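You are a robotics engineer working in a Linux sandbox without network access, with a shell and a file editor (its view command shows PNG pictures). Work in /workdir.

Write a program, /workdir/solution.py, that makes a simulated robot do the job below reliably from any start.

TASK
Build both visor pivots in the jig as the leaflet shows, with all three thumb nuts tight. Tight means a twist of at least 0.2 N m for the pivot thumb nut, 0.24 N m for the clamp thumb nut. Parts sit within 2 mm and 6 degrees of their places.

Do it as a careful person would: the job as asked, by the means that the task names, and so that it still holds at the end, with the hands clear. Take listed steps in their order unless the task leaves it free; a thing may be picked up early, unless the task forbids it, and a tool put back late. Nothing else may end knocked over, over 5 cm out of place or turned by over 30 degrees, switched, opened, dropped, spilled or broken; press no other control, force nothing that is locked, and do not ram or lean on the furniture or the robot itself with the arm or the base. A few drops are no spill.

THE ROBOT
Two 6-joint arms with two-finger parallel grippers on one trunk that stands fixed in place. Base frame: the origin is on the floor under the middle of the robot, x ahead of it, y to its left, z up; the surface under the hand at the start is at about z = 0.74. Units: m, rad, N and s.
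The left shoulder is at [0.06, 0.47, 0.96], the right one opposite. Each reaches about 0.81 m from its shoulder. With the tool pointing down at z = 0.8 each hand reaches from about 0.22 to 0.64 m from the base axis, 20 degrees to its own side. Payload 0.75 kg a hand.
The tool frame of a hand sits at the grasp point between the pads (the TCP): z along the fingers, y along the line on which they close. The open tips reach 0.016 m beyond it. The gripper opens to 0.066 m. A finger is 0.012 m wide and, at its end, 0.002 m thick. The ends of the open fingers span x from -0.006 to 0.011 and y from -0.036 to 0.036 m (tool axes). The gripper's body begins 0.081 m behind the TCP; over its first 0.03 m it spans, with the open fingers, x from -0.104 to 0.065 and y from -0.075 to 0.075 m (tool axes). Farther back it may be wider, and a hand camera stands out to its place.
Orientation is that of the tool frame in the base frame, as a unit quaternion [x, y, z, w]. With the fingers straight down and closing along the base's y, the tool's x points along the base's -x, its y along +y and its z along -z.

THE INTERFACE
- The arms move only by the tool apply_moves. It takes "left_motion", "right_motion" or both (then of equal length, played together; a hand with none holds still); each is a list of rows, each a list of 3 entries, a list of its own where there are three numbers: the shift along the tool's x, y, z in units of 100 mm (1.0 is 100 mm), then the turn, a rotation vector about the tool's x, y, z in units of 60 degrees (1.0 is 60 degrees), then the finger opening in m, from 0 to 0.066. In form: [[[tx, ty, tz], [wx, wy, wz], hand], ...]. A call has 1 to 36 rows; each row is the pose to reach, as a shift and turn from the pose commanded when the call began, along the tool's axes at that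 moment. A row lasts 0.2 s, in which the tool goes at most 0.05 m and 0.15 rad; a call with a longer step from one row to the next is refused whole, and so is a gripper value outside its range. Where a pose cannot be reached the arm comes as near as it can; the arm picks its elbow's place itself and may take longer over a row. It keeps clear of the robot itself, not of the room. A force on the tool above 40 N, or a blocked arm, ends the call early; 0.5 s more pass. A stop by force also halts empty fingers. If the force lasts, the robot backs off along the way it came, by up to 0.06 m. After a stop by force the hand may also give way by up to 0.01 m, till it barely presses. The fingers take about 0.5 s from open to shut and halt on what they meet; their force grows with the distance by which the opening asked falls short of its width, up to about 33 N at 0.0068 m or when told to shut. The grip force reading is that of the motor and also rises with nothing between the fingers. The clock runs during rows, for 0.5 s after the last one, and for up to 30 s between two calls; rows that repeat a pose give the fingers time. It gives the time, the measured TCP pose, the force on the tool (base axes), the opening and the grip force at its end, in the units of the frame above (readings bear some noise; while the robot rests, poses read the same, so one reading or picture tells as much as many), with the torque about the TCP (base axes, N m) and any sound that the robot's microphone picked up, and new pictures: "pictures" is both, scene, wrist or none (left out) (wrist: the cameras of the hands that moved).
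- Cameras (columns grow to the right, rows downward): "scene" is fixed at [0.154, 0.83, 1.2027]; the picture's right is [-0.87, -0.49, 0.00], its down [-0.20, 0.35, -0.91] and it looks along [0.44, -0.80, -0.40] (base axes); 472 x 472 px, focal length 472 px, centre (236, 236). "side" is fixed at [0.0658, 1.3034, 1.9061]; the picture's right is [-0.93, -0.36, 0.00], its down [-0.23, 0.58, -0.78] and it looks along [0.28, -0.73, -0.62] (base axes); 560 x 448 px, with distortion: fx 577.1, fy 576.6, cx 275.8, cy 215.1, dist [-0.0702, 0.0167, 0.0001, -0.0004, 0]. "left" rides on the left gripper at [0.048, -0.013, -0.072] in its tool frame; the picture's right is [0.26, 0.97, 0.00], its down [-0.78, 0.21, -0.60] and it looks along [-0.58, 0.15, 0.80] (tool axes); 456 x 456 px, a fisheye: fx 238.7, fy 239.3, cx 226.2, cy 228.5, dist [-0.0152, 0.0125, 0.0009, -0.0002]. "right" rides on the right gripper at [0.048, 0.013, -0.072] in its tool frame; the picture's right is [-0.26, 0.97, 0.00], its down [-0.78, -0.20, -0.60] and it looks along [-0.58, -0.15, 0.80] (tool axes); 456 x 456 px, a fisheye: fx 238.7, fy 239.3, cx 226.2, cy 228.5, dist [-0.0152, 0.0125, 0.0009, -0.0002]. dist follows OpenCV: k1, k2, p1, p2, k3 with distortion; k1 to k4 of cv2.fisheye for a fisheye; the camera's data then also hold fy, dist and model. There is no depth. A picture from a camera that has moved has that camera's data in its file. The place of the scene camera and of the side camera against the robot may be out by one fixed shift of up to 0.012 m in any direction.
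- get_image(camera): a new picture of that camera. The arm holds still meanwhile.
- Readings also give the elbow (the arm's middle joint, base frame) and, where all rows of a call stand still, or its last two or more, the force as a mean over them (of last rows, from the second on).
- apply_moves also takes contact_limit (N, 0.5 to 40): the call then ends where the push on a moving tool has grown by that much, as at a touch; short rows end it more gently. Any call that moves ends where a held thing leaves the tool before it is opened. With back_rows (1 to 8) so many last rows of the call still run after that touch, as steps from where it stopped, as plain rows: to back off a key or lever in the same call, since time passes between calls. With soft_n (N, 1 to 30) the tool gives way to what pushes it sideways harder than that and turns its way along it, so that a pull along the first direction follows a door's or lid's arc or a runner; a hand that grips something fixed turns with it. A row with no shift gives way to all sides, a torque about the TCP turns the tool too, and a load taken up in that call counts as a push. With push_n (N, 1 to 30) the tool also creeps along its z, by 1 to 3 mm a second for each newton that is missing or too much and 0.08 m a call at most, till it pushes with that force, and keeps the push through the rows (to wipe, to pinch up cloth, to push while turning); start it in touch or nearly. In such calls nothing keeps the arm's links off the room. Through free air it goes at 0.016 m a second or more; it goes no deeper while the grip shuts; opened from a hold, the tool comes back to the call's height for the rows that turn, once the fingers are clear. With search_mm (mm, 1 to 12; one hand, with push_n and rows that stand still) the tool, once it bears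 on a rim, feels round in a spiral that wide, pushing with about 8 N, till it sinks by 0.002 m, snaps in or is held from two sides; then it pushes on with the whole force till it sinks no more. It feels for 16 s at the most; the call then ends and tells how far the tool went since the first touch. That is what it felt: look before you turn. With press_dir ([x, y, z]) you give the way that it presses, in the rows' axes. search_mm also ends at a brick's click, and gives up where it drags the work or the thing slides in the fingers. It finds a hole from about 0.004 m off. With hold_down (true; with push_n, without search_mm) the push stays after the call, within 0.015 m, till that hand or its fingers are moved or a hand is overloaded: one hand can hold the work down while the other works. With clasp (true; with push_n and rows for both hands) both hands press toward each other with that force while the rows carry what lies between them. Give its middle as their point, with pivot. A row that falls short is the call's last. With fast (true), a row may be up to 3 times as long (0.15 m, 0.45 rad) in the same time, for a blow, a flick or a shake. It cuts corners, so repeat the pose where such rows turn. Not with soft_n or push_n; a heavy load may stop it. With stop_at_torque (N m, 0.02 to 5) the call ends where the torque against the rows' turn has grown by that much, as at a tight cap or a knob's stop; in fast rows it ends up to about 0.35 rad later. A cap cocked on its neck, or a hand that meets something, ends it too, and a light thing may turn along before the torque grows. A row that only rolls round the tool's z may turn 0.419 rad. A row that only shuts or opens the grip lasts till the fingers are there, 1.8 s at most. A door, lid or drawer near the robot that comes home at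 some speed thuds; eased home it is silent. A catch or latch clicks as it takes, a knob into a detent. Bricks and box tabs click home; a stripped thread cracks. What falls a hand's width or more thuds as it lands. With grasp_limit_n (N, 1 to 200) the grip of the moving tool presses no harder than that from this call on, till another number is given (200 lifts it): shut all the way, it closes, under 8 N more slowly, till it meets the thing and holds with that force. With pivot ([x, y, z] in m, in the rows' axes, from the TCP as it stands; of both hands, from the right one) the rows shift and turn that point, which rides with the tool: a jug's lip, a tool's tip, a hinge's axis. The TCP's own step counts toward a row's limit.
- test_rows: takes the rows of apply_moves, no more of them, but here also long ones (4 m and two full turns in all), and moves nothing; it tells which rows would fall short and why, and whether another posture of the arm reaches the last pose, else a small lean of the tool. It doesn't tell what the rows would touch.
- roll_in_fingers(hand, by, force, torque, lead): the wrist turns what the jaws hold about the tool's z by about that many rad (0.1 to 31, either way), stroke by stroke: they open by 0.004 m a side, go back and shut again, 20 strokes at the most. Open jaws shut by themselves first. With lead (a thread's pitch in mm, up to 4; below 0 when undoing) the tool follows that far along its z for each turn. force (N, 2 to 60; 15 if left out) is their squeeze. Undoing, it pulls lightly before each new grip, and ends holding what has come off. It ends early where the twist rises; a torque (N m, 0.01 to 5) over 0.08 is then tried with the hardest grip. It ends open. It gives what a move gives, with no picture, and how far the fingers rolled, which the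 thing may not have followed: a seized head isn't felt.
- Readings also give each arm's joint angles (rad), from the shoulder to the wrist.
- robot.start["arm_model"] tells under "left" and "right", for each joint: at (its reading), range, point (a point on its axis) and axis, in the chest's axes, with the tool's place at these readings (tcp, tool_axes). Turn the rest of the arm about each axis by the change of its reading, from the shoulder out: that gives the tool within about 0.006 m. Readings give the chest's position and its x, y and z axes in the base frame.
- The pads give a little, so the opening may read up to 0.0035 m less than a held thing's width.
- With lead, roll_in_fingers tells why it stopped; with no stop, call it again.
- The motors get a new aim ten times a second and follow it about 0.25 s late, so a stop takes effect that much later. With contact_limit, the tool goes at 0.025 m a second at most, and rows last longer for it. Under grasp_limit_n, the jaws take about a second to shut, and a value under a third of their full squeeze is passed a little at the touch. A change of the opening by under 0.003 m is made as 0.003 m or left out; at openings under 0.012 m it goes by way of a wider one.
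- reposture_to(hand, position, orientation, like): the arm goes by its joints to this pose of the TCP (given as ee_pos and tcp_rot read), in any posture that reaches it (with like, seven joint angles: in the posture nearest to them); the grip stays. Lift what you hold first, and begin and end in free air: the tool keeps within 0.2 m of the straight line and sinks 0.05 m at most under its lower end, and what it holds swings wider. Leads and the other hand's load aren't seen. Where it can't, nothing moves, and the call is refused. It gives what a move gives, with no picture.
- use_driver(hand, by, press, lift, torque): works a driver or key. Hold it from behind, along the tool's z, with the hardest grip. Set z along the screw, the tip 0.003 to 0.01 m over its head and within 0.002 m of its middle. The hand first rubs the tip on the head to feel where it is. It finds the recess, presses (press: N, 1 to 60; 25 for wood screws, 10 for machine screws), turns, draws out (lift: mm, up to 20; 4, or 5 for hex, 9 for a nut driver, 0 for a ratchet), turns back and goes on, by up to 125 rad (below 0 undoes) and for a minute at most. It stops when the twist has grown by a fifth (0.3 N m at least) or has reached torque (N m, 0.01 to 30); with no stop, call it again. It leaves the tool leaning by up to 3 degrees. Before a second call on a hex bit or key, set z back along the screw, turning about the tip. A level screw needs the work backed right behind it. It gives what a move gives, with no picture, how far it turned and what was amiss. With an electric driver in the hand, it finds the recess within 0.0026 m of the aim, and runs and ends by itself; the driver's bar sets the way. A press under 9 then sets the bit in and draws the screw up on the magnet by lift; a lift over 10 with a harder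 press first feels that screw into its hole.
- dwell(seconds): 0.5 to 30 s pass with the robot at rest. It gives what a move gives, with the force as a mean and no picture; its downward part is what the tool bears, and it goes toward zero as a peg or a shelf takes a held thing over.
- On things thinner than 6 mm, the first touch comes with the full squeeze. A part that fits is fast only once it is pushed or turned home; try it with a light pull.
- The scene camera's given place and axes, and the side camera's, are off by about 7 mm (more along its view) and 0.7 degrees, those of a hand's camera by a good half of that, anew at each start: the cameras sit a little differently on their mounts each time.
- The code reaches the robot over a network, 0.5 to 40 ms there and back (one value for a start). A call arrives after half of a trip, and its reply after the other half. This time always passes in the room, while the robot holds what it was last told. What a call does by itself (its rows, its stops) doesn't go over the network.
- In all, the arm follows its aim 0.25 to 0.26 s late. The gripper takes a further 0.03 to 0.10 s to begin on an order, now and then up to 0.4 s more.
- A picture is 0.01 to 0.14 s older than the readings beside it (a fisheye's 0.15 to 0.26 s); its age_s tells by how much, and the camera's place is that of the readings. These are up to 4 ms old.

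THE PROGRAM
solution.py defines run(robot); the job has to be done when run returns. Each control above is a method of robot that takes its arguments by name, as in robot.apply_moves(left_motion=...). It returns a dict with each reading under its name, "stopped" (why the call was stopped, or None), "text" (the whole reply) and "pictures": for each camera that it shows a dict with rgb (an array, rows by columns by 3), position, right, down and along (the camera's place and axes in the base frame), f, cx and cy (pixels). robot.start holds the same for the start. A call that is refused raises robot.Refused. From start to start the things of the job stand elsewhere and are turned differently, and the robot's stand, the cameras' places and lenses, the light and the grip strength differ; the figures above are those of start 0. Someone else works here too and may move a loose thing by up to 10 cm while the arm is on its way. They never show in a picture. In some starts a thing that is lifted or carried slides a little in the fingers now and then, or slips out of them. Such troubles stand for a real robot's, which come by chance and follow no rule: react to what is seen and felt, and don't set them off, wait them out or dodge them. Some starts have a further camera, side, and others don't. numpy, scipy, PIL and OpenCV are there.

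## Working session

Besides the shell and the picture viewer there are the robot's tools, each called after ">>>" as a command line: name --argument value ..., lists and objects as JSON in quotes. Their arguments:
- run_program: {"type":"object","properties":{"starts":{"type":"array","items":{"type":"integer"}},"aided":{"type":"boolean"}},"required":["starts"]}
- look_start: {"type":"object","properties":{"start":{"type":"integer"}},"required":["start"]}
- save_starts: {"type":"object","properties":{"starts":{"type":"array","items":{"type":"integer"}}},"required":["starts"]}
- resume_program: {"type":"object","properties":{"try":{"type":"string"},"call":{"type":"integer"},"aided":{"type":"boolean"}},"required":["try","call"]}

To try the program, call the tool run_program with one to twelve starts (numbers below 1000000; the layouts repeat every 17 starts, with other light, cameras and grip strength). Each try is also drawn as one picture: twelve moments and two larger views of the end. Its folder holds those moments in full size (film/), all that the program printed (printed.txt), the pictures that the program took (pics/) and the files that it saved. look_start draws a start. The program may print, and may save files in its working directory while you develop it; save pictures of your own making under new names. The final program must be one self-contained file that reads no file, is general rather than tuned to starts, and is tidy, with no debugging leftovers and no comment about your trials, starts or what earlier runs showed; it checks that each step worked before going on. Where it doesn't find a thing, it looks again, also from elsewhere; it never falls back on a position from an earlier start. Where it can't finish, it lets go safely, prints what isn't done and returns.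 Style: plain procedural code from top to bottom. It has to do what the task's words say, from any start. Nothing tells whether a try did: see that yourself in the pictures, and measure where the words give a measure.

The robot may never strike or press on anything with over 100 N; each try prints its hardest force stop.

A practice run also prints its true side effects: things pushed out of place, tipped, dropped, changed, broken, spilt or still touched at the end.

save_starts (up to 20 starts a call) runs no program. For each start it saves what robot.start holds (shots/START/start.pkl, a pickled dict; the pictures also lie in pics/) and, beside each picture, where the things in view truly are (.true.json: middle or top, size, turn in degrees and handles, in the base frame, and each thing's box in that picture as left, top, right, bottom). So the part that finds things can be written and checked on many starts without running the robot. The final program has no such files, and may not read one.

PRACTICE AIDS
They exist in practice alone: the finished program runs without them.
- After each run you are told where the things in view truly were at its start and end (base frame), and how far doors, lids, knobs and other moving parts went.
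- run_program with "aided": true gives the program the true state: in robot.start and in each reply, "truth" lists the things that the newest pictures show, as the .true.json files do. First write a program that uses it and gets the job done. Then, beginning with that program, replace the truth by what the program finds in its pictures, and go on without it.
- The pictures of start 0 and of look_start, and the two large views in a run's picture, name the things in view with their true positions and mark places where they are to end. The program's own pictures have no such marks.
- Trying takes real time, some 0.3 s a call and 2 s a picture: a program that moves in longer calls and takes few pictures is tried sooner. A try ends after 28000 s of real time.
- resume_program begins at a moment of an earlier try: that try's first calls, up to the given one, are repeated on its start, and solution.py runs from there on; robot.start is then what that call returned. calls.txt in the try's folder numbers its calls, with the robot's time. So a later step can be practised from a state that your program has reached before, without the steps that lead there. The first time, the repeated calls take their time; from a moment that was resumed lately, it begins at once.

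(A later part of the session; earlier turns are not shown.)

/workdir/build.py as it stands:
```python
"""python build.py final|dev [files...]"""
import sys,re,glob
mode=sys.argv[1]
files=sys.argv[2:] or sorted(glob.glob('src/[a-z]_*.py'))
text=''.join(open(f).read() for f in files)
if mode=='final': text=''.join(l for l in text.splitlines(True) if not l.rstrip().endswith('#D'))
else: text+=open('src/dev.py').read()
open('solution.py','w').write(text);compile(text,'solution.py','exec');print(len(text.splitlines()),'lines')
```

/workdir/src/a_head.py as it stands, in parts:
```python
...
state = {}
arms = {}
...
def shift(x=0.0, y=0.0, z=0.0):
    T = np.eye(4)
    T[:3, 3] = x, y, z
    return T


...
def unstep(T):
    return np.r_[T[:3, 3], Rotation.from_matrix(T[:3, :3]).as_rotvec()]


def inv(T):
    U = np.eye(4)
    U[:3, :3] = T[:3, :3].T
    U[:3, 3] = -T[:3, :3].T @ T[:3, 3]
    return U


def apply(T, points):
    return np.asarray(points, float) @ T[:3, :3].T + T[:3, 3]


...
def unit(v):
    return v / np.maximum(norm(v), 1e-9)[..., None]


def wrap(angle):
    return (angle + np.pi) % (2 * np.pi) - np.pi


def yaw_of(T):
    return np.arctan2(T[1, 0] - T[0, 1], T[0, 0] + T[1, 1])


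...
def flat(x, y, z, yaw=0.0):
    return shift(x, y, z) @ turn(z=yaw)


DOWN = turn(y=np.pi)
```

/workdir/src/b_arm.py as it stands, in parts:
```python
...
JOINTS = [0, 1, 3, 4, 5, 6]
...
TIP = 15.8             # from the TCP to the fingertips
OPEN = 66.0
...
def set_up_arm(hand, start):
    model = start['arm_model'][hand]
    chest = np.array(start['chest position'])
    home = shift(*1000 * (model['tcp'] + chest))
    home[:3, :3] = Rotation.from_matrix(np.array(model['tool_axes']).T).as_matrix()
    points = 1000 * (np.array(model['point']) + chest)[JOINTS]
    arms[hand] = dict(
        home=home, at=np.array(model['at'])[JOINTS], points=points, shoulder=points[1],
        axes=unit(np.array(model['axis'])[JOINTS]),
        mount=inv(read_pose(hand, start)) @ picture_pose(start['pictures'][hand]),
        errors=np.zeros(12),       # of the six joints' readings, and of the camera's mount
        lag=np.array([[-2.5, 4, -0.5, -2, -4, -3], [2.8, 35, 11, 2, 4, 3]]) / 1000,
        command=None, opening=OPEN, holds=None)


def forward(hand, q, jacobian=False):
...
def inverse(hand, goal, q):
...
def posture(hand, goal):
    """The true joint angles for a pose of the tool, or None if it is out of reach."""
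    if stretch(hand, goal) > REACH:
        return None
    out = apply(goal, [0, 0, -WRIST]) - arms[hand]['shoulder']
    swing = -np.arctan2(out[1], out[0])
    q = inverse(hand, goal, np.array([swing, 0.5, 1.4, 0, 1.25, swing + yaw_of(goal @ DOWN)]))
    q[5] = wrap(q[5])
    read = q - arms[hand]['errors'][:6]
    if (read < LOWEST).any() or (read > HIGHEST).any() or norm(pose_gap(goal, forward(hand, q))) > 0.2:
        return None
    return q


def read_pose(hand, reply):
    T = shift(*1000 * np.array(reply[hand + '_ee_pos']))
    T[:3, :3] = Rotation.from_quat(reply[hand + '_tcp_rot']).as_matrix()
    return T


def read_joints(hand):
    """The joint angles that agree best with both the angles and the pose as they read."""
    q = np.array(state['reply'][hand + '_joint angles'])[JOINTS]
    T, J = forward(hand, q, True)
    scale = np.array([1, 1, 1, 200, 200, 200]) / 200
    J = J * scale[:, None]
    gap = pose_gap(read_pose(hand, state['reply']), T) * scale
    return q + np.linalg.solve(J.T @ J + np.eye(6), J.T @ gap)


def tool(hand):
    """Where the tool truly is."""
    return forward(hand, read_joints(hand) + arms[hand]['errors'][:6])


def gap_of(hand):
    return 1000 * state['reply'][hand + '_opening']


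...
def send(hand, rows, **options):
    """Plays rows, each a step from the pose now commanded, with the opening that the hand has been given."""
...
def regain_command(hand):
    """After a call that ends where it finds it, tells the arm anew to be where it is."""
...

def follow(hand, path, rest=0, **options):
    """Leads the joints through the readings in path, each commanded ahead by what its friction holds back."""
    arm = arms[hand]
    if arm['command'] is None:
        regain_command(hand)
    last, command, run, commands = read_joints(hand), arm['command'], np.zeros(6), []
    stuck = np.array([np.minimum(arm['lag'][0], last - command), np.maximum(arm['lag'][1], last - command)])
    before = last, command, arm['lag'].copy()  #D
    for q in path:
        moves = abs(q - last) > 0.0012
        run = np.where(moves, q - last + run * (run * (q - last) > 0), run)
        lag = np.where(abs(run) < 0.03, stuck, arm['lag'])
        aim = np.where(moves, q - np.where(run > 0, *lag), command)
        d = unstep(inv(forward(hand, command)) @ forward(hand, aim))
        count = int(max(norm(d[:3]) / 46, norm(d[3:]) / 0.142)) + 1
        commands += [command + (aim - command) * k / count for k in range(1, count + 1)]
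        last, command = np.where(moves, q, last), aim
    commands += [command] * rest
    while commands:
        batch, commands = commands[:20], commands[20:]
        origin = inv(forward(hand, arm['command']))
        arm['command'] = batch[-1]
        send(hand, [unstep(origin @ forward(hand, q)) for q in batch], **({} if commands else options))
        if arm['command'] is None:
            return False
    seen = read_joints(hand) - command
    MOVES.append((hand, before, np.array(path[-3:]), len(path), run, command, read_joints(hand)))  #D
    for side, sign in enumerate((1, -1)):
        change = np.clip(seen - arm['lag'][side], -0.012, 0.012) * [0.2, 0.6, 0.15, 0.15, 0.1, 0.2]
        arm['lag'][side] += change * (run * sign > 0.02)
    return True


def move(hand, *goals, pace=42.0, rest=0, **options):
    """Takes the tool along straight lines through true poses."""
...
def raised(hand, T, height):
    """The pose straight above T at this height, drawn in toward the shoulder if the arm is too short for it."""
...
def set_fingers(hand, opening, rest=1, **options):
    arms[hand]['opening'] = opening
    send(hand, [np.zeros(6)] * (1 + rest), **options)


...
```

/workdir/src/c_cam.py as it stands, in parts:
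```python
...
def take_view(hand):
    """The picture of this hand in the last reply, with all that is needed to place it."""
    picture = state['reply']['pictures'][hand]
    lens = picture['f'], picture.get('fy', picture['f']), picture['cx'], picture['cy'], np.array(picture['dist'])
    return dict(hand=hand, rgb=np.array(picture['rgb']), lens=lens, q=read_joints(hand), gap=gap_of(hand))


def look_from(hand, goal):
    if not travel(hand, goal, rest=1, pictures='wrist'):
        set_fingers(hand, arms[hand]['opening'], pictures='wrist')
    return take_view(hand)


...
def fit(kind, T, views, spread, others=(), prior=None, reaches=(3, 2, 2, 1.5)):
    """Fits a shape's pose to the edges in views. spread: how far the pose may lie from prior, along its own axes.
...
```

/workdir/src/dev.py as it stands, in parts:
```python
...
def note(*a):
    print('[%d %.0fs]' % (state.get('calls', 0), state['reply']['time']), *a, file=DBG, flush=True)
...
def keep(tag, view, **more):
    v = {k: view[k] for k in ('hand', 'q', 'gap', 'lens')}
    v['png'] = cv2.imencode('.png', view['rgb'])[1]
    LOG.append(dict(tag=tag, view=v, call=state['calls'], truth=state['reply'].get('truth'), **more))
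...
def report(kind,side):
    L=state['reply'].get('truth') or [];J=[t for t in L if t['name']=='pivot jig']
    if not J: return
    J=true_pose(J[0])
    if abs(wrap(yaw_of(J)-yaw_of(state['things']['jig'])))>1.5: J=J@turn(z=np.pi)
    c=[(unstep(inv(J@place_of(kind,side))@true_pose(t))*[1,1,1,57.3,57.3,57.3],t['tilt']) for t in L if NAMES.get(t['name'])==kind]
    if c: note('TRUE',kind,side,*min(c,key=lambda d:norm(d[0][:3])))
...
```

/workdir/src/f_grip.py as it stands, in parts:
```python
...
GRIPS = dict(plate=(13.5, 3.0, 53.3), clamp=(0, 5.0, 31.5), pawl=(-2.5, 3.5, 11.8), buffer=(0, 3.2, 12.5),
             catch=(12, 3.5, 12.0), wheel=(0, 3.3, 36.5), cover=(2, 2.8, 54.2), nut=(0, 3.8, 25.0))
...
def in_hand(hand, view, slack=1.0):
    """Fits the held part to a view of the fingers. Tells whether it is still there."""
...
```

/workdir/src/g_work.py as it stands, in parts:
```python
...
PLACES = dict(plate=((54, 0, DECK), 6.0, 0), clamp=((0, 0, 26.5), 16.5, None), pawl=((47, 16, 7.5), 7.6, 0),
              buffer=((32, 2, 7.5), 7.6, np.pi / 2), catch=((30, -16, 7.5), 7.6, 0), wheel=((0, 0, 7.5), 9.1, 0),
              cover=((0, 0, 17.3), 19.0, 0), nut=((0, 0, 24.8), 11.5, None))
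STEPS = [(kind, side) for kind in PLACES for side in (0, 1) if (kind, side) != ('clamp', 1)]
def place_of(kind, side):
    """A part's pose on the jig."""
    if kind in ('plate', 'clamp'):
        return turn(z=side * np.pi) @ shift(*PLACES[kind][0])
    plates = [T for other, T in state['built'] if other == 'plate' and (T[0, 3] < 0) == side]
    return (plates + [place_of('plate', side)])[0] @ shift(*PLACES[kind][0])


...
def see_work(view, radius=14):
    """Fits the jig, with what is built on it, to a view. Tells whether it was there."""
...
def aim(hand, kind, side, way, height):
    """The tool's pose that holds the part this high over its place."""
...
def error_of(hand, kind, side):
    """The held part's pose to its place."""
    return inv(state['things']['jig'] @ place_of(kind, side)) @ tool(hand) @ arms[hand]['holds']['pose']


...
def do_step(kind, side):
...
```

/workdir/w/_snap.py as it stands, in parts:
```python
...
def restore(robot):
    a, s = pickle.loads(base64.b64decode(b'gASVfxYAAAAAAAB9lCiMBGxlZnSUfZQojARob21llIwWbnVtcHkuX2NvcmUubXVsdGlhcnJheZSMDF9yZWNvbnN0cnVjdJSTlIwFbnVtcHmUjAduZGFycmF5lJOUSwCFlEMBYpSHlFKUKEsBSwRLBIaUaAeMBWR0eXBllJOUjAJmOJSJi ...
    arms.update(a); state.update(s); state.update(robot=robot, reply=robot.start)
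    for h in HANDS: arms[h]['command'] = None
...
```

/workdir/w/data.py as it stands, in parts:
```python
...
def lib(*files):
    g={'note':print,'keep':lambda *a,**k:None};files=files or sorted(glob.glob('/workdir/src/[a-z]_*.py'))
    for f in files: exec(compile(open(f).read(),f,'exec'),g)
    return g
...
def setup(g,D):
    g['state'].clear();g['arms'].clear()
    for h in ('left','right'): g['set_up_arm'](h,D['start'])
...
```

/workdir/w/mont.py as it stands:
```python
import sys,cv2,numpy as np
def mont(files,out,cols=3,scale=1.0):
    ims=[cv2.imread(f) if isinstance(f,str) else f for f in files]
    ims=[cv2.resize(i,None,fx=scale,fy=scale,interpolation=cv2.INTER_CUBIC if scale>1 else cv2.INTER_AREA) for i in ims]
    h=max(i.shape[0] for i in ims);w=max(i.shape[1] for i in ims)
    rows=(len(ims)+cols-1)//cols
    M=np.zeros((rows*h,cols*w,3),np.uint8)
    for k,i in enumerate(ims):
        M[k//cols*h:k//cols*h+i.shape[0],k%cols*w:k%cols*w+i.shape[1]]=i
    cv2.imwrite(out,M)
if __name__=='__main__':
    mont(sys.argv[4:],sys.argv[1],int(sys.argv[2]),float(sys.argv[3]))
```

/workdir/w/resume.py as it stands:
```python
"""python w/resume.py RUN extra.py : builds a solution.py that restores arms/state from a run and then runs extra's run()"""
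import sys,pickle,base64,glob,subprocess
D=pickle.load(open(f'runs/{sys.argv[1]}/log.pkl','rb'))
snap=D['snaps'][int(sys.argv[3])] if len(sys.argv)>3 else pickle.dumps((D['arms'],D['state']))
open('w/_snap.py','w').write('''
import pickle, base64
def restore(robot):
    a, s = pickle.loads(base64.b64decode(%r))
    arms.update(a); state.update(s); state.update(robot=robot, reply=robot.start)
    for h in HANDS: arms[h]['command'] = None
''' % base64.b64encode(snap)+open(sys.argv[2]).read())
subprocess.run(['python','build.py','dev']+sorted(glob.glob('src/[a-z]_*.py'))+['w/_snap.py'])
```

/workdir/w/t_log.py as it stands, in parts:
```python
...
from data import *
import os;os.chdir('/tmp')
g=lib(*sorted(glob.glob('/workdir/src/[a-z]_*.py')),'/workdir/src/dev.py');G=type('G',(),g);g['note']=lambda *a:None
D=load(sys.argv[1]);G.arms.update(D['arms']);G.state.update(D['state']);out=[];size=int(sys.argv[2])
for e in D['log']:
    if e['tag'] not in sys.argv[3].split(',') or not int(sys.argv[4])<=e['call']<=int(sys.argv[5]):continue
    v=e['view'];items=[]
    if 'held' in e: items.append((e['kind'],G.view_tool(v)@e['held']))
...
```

```bash
cd /workdir && export OMP_NUM_THREADS=1 OPENBLAS_NUM_THREADS=1
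python w/t_cal.py runs/013_start1 && python - <<'E'
s=open('/workdir/w/resume.py').read()
s=s.replace("open('w/_snap.py'","""import os
if os.environ.get('CAL'):
    a,s=pickle.loads(snap);er,th,fr=pickle.load(open(f'runs/{sys.argv[1]}/cal.pkl','rb'))
    for h in er:a[h].update(er[h])
    s['things'].update(left=th['left'],right=th['right']);snap=pickle.dumps((a,s))
open('w/_snap.py'""")
open('/workdir/w/resume.py','w').write(s)
p='/workdir/src/b_arm.py';s=open(p).read()
s=s.replace("""    commands += [command] * rest
    while commands:
        batch, commands = commands[:20], commands[20:]
        origin = inv(forward(hand, arm['command']))
        arm['command'] = batch[-1]
        send(hand, [unstep(origin @ forward(hand, q)) for q in batch], **({} if commands else options))
        if arm['command'] is None:
            return False
""","""    if not play(hand, commands + [command] * rest, **options):
        return False
""")
s=s.replace('''def follow(hand''','''def play(hand, commands, **options):
    """Plays a row for each of these joint commands. Tells whether all were played."""
    arm = arms[hand]
    while commands:
        batch, commands = commands[:20], commands[20:]
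        origin = inv(forward(hand, arm['command']))
        arm['command'] = batch[-1]
        send(hand, [unstep(origin @ forward(hand, q)) for q in batch], **({} if commands else options))
        if arm['command'] is None:
            return False
    return True


def bear(hand, goals, load, **options):
    """Leads the tool through nearby poses while it presses straight down as if it were to sink by load more.
    With no load (None) the joints are left in the middle of their friction."""
    arm, commands = arms[hand], []
    if arm['command'] is None:
        regain_command(hand)
    q, lag = read_joints(hand) + arm['errors'][:6], arm['lag'].mean(0)
    if load is not None:
        give = forward(hand, q, True)[1][2] * [0, 1, 1, 0, 0, 0]
        lag = np.r_[lag[0], arm['lag'][0, 1], lag[2:]] + load * give / (give @ give)
    for goal in goals:
        q = inverse(hand, goal, q)
        commands.append(q - arm['errors'][:6] - lag)
    return play(hand, commands, **options)


def follow(hand''')
open(p,'w').write(s)
E
cat > w/x_ins.py <<'E'
RNG = np.random.default_rng(1)
def err(hand, kind, side):
    return unstep(error_of(hand, kind, side)) * [1, 1, 1, 1e3, 1e3, 1e3]
def tell(what, hand, kind, side):
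    r = state['reply']; c = arms[hand]['command']
    note('    ', what, err(hand, kind, side), 'F', np.array(r[hand + '_ft_force']), 'lag', None if c is None else (read_joints(hand) - c) * 1e3)
def relook(hand, kind, tag, slack=1):
    view = take_view(hand); in_hand(hand, view, slack); see_work(view)
    keep(tag, view, kind=kind, held=arms[hand]['holds']['pose'], jig=state['things']['jig'], built=list(state['built']))
def offset(kind, side, d):
    P = state['things']['jig'] @ place_of(kind, side)
    return P @ shift(*d) @ inv(P)
def insert(hand, kind, side, way, load, A):
    sink = PLACES[kind][1]
    move(hand, aim(hand, kind, side, way, sink + 3), pace=6, rest=1, pictures='wrist'); relook(hand, kind, 'over'); tell('hover', hand, kind, side)
    top = aim(hand, kind, side, way, sink)
    bear(hand, [shift(z=3) @ top, top, top], load); tell('touch', hand, kind, side)
    for k in range(10):
        e = error_of(hand, kind, side)[:3, 3]
        if e[2] < sink - 2: break
        if k == 4:
            set_fingers(hand, 0, rest=0, pictures='wrist'); relook(hand, kind, 'stuck', 2); tell('stuck', hand, kind, side)
            e = error_of(hand, kind, side)[:3, 3]; top = aim(hand, kind, side, way, sink)
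        spot = 0.12 * k * np.array([np.cos(2.4 * k), np.sin(2.4 * k)])
        d = spot + A * unit(spot - e[:2])
        bear(hand, [offset(kind, side, d * f) @ top for f in (0.4, 1, 1)], load); tell('pass %d %s' % (k, d), hand, kind, side)
    else:
        k = 99
    note('RESULT', kind, side, 'load', load, 'A', A, 'passes', k)
    if k == 99: return False
    low = 8 if kind == 'clamp' else 5 if kind == 'nut' else 0
    here = error_of(hand, kind, side)[2, 3]
    bear(hand, [aim(hand, kind, side, way, h) for h in np.r_[np.arange(here, low, -3), low, low]], 3, pictures='wrist'); tell('home', hand, kind, side)
    relook(hand, kind, 'pushed', 2); tell('home', hand, kind, side)
    return True
def roll(hand, angle, first=None, **o):
    n = int(abs(angle) / 0.41) + 1
    arms[hand]['command'] = arms[hand]['command'] + np.r_[np.zeros(5), angle]
    r = send(hand, [np.zeros(6)] * (first is not None) + [np.r_[np.zeros(5), angle * k / n] for k in range(1, n + 1)], **o)
    return r
def screw(hand, kind, side):
    P = state['things']['jig'] @ place_of(kind, side)
    z = error_of(hand, kind, side)[2, 3]
    def over(z, pad=0):
        T = tool(hand)
        return flat(*apply(P, [0, 0, z + GRIPS[kind][1] + TIP]), yaw_of(T @ DOWN)) @ DOWN
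    def where(what):
        r = state['reply']; T = inv(P) @ tool(hand)
        note('    ', what, T[:3, 3] - [0, 0, GRIPS[kind][1] + TIP], T[:2, 2] * 1e3, 'q7 %.3f' % read_joints(hand)[5], 'F', np.array(r[hand + '_ft_force']), 'tz', r[hand + '_torque'][2], 'gap %.1f' % gap_of(hand), r[hand + '_grip_force'],
             None if arms[hand]['command'] is None else (read_joints(hand) - arms[hand]['command']) * 1e3)
    for stroke in range(12):
        q7 = read_joints(hand)[5]
        if stroke: 
            arms[hand]['opening'] = 0
            send(hand, [np.zeros(6)], grasp_limit_n=10); where('shut')
        bear(hand, [over(z)], 1.5)
        r = roll(hand, 2.6 - arms[hand]['command'][5], stop_at_torque=0.1); where('turned')
        z -= (read_joints(hand)[5] - q7) / 2 / np.pi * 1.25
        if r['stopped']: break
        bear(hand, [over(z)], None)
        arms[hand]['opening'] = GRIPS[kind][2] + 7
        roll(hand, -5.2, first=True, pictures='wrist'); where('back')
        view = take_view(hand); see_work(view)
        res = fit(kind, state['things']['jig'] @ place_of(kind, side) @ shift(z=z), [view], [.3, .3, 3, .005, .005, .001])
        keep('nut', view, kind=kind, pose=res['pose'])
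        note('     nut seen', (inv(state['things']['jig'] @ place_of(kind, side)) @ res['pose'])[:3, 3], round(res['score'], 2), 'expected %.1f' % z); report(kind, side)
    bear(hand, [over(z)], None)
    arms[hand]['opening'] = GRIPS[kind][2] + 7
    set_fingers(hand, GRIPS[kind][2] + 7, rest=0); where('open')
    roll(hand, -arms[hand]['command'][5] - 1); where('back')
    set_fingers(hand, 0, grasp_limit_n=200); where('hard')
    for k in range(22):
        r = roll(hand, 0.015 if k < 12 else 0.05); where('tight')
        if arms[hand]['command'] is None: break
    regain_command(hand)
def fit_part(hand, kind, side, way):
    sink = PLACES[kind][1]
    top = 28.8 if kind == 'wheel' else sink
    look_from(hand, aim(hand, kind, side, way, top + 12)); relook(hand, kind, 'over')
    trials = [(4, 3), (1.5, 2), (7, 3), (4, 1.5)][::1 - 2 * side] if kind != 'clamp' else [(4, 3)]
    for n, (load, A) in enumerate(trials + [(4, 3)] * 2):
        ok = insert(hand, kind, side, way, load, A)
        if ok and n >= len(trials) - 1: break
    if kind in ('nut', 'clamp'):
        screw(hand, kind, side)
    here = tool(hand)
    bear(hand, [here], None)
    set_fingers(hand, GRIPS[kind][2] + 5); arms[hand]['holds'] = None
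    note('    opened', (tool(hand) - here)[:3, 3])
    move(hand, shift(z=12) @ here, shift(z=40) @ here, pace=8)
    note('    risen', (tool(hand) - here)[:3, 3])
    state['built'].append((kind, place_of(kind, side)))
    arms[hand]['opening'] = OPEN
    view = look_from(hand, raised(hand, tool(hand) @ shift(-20, 0, 0), 850))
    see_work(view)
    keep('after', view, kind=kind, jig=state['things']['jig'], built=list(state['built']))
    report(kind, side)
def run(robot):
    restore(robot)
    for kind, side in STEPS[:4]:
        snap((kind, side))
        do_step(kind, side)
E
CAL=1 python w/resume.py 013_start1 w/x_ins.py 66
```

```text
013_start1 jig [-6.  8.  1.] [-1.4  0.8  0.7] front 235.0 L [444.1 255.6  -2.1] R [ 435.4 -352.5   -0.3] n 23 8 miss 3.1 5 t 2.3 5.6
       [ 3.1 -0.3  1.8] 0.97 [-3.  -1.   5.4] 0.98 [-0.9 -6.5 -0.5 -0.  -0.3] [  7.9 -20.1  -0.8  -0.1   0.2]
1570 lines
```

```bash
cd /workdir && export OMP_NUM_THREADS=1 OPENBLAS_NUM_THREADS=1 && python - <<'E'
p='w/x_ins.py';s=open(p).read()
s=s.replace("arms[hand]['command'] + np.r_[np.zeros(5), angle]","arms[hand]['command'] - np.r_[np.zeros(5), angle]")
s=s.replace("roll(hand, 2.6 - arms[hand]['command'][5], stop","roll(hand, 2.6 + arms[hand]['command'][5], stop")
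s=s.replace("z -= (read_joints(hand)[5] - q7)","z += (read_joints(hand)[5] - q7)")
s=s.replace("roll(hand, -arms[hand]['command'][5] - 1)","roll(hand, arms[hand]['command'][5] - 1)")
open(p,'w').write(s)
import sys;sys.path.insert(0,'w')
from data import *
g=lib();G=type('G',(),g);D=load('013_start1');setup(g,D)
q=np.array([1,.9,1,0,1.2,0]);print(G.unstep(G.inv(G.forward('left',q))@G.forward('left',q+[0,0,0,0,0,-.4]))*[1,1,1,1e3,1e3,1e3])
print(G.unstep(G.inv(G.forward('right',q))@G.forward('right',q+[0,0,0,0,0,-3]))*[1,1,1,1e3,1e3,1e3])
E
CAL=1 python w/resume.py 013_start1 w/x_ins.py 66
```

```text
[ -0.   -0.    0.    0.3  -0.  400. ]
[    0.2     0.     -0.     -2.4    -0.  -3000. ]
1570 lines
```

```bash
cd /workdir && export OMP_NUM_THREADS=1 OPENBLAS_NUM_THREADS=1 && python - <<'E'
p='src/b_arm.py';s=open(p).read()
s=s.replace("""    swing = -np.arctan2(out[1], out[0])
    q = inverse(hand, goal, np.array([swing, 0.5, 1.4, 0, 1.25, swing + yaw_of(goal @ DOWN)]))""","""    swing = np.arctan2(out[1], out[0])
    swing, roll = arms[hand]['sense'] * np.array([swing, wrap(swing - yaw_of(goal @ DOWN))])
    q = inverse(hand, goal, np.array([swing, 0.5, 1.4, 0, 1.25, roll]))""")
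s=s.replace("""        axes=unit(np.array(model['axis'])[JOINTS]),
""","""        axes=unit(np.array(model['axis'])[JOINTS]),
        sense=np.sign(model['axis'][0][2]),    # of the first and last joints: the arms are mirror images
""")
open(p,'w').write(s)
p='w/x_ins.py';s=open(p).read()
s=s.replace("arms[hand]['command'] - np.r_[np.zeros(5), angle]","arms[hand]['command'] + np.r_[np.zeros(5), angle * arms[hand]['sense']]")
s=s.replace("roll(hand, 2.6 + arms[hand]['command'][5], stop","roll(hand, 2.6 - arms[hand]['sense'] * arms[hand]['command'][5], stop")
s=s.replace("z += (read_joints(hand)[5] - q7)","z -= arms[hand]['sense'] * (read_joints(hand)[5] - q7)")
s=s.replace("roll(hand, arms[hand]['command'][5] - 1)","roll(hand, -arms[hand]['sense'] * arms[hand]['command'][5] - 1)")
s=s.replace("    restore(robot)\n","    restore(robot)\n    arms['left']['sense'], arms['right']['sense'] = -1, 1\n")
open(p,'w').write(s)
import sys;sys.path.insert(0,'w')
from data import *
g=lib();G=type('G',(),g);D=load('013_start1');setup(g,D)
for h in G.HANDS:
    print(h,G.arms[h]['sense'],G.posture(h,G.read_pose(h,D['start']))*1e3,D['start'][h+'_joint angles'])
    q=np.array([1,.9,1,0,1.2,0]);print(G.unstep(G.inv(G.forward(h,q))@G.forward(h,q+[0,0,0,0,0,.4*G.arms[h]['sense']]))*[1,1,1,1e3,1e3,1e3])
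    print([None if (q:=G.posture(h,G.flat(400,0,800,y)@G.DOWN)) is None else round(q[5],2) for y in np.arange(-3,3.1,.5)])
E
CAL=1 python w/resume.py 013_start1 w/x_ins.py 66
```

```text
left -1.0 [1072.4  411.3 1011.1    0.2 1733.  1069.6] [1.072, 0.412, 0.0, 1.009, 0.0, 1.733, 1.07]
[ -0.   -0.    0.    0.3  -0.  400. ]
[np.float64(-2.06), np.float64(-1.56), np.float64(-1.06), np.float64(-0.56), np.float64(-0.06), np.float64(0.44), np.float64(0.94), np.float64(1.44), np.float64(1.94), np.float64(2.44), np.float64(2.94), np.float64(-2.84), np.float64(-2.34)]
right 1.0 [1040.7  141.1 1328.9    0.9 1683.6 1038. ] [1.04, 0.141, 0.0, 1.328, 0.002, 1.684, 1.038]
[  0.   -0.   -0.    0.3   0.  400. ]
[np.float64(-2.34), np.float64(-2.84), np.float64(2.94), np.float64(2.44), np.float64(1.94), np.float64(1.44), np.float64(0.94), np.float64(0.44), np.float64(-0.06), np.float64(-0.56), np.float64(-1.06), np.float64(-1.56), np.float64(-2.06)]
1573 lines
```

>>> resume_program --try "runs/013_start1" --call 66 --aided true

```text
start 1: the program ran to its end; ended at 418 s after 171 calls; force stops 0; side effects: none; picture: runs/015_start1/film.png
truly, at the start (base frame, m): pivot jig middle [0.476, -0.048, 0.761], turned 134.0 degrees; back plate middle [0.371, 0.209, 0.766], turned 89.0 degrees; ratchet wheel middle [0.295, 0.154, 0.744], turned 95.0 degrees; pawl middle [0.455, 0.374, 0.752], turned -73.0 degrees; buffer middle [0.293, 0.338, 0.744], turned 39.0 degrees; release catch middle [0.496, 0.191, 0.756], turned 96.0 degrees; pivot cover middle [0.586, 0.359, 0.75], turned -83.0 degrees; back plate middle [0.354, -0.375, 0.766], turned 42.0 degrees; ratchet wheel middle [0.325, -0.274, 0.752], turned -3.0 degrees; pawl middle [0.441, -0.355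, 0.752], turned -95.0 degrees; buffer middle [0.552, -0.422, 0.752], turned -33.0 degrees; release catch middle [0.304, -0.215, 0.748], turned -103.0 degrees; pivot cover middle [0.515, -0.304, 0.752], turned -93.0 degrees; pivot thumb nut middle [0.583, 0.125, 0.745], turned 44.0 degrees; pivot thumb nut middle [0.374, -0.289, 0.753], turned -162.0 degrees; clamp thumb nut middle [0.471, -0.426, 0.756], turned 46.0 degrees
truly, at the end (base frame, m): pivot jig middle [0.416, -0.04, 0.761], turned 126.0 degrees; back plate middle [0.38, 0.01, 0.778], turned 126.0 degrees; ratchet wheel middle [0.295, 0.154, 0.744], turned 95.0 degrees; pawl middle [0.351, 0.022, 0.772], turned 126.0 degrees; buffer middle [0.293, 0.338, 0.744], turned 39.0 degrees; release catch middle [0.496, 0.191, 0.756], turned 96.0 degrees; pivot cover middle [0.586, 0.359, 0.75], turned -83.0 degrees; back plate middle [0.453, -0.091, 0.778], turned -54.0 degrees; ratchet wheel middle [0.325, -0.274, 0.752], turned -3.0 degrees; pawl middle [0.441, -0.355, 0.752], turned -95.0 degrees; buffer middle [0.552, -0.422, 0.752], turned -33.0 degrees; release catch middle [0.304, -0.215, 0.748], turned -103.0 degrees; pivot cover middle [0.515, -0.304, 0.752], turned -93.0 degrees; pivot thumb nut middle [0.583, 0.125, 0.745], turned 44.0 degrees; pivot thumb nut middle [0.374, -0.289, 0.753], turned -162.0 degrees; clamp thumb nut middle [0.416, -0.04, 0.775], turned 57.0 degrees
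```

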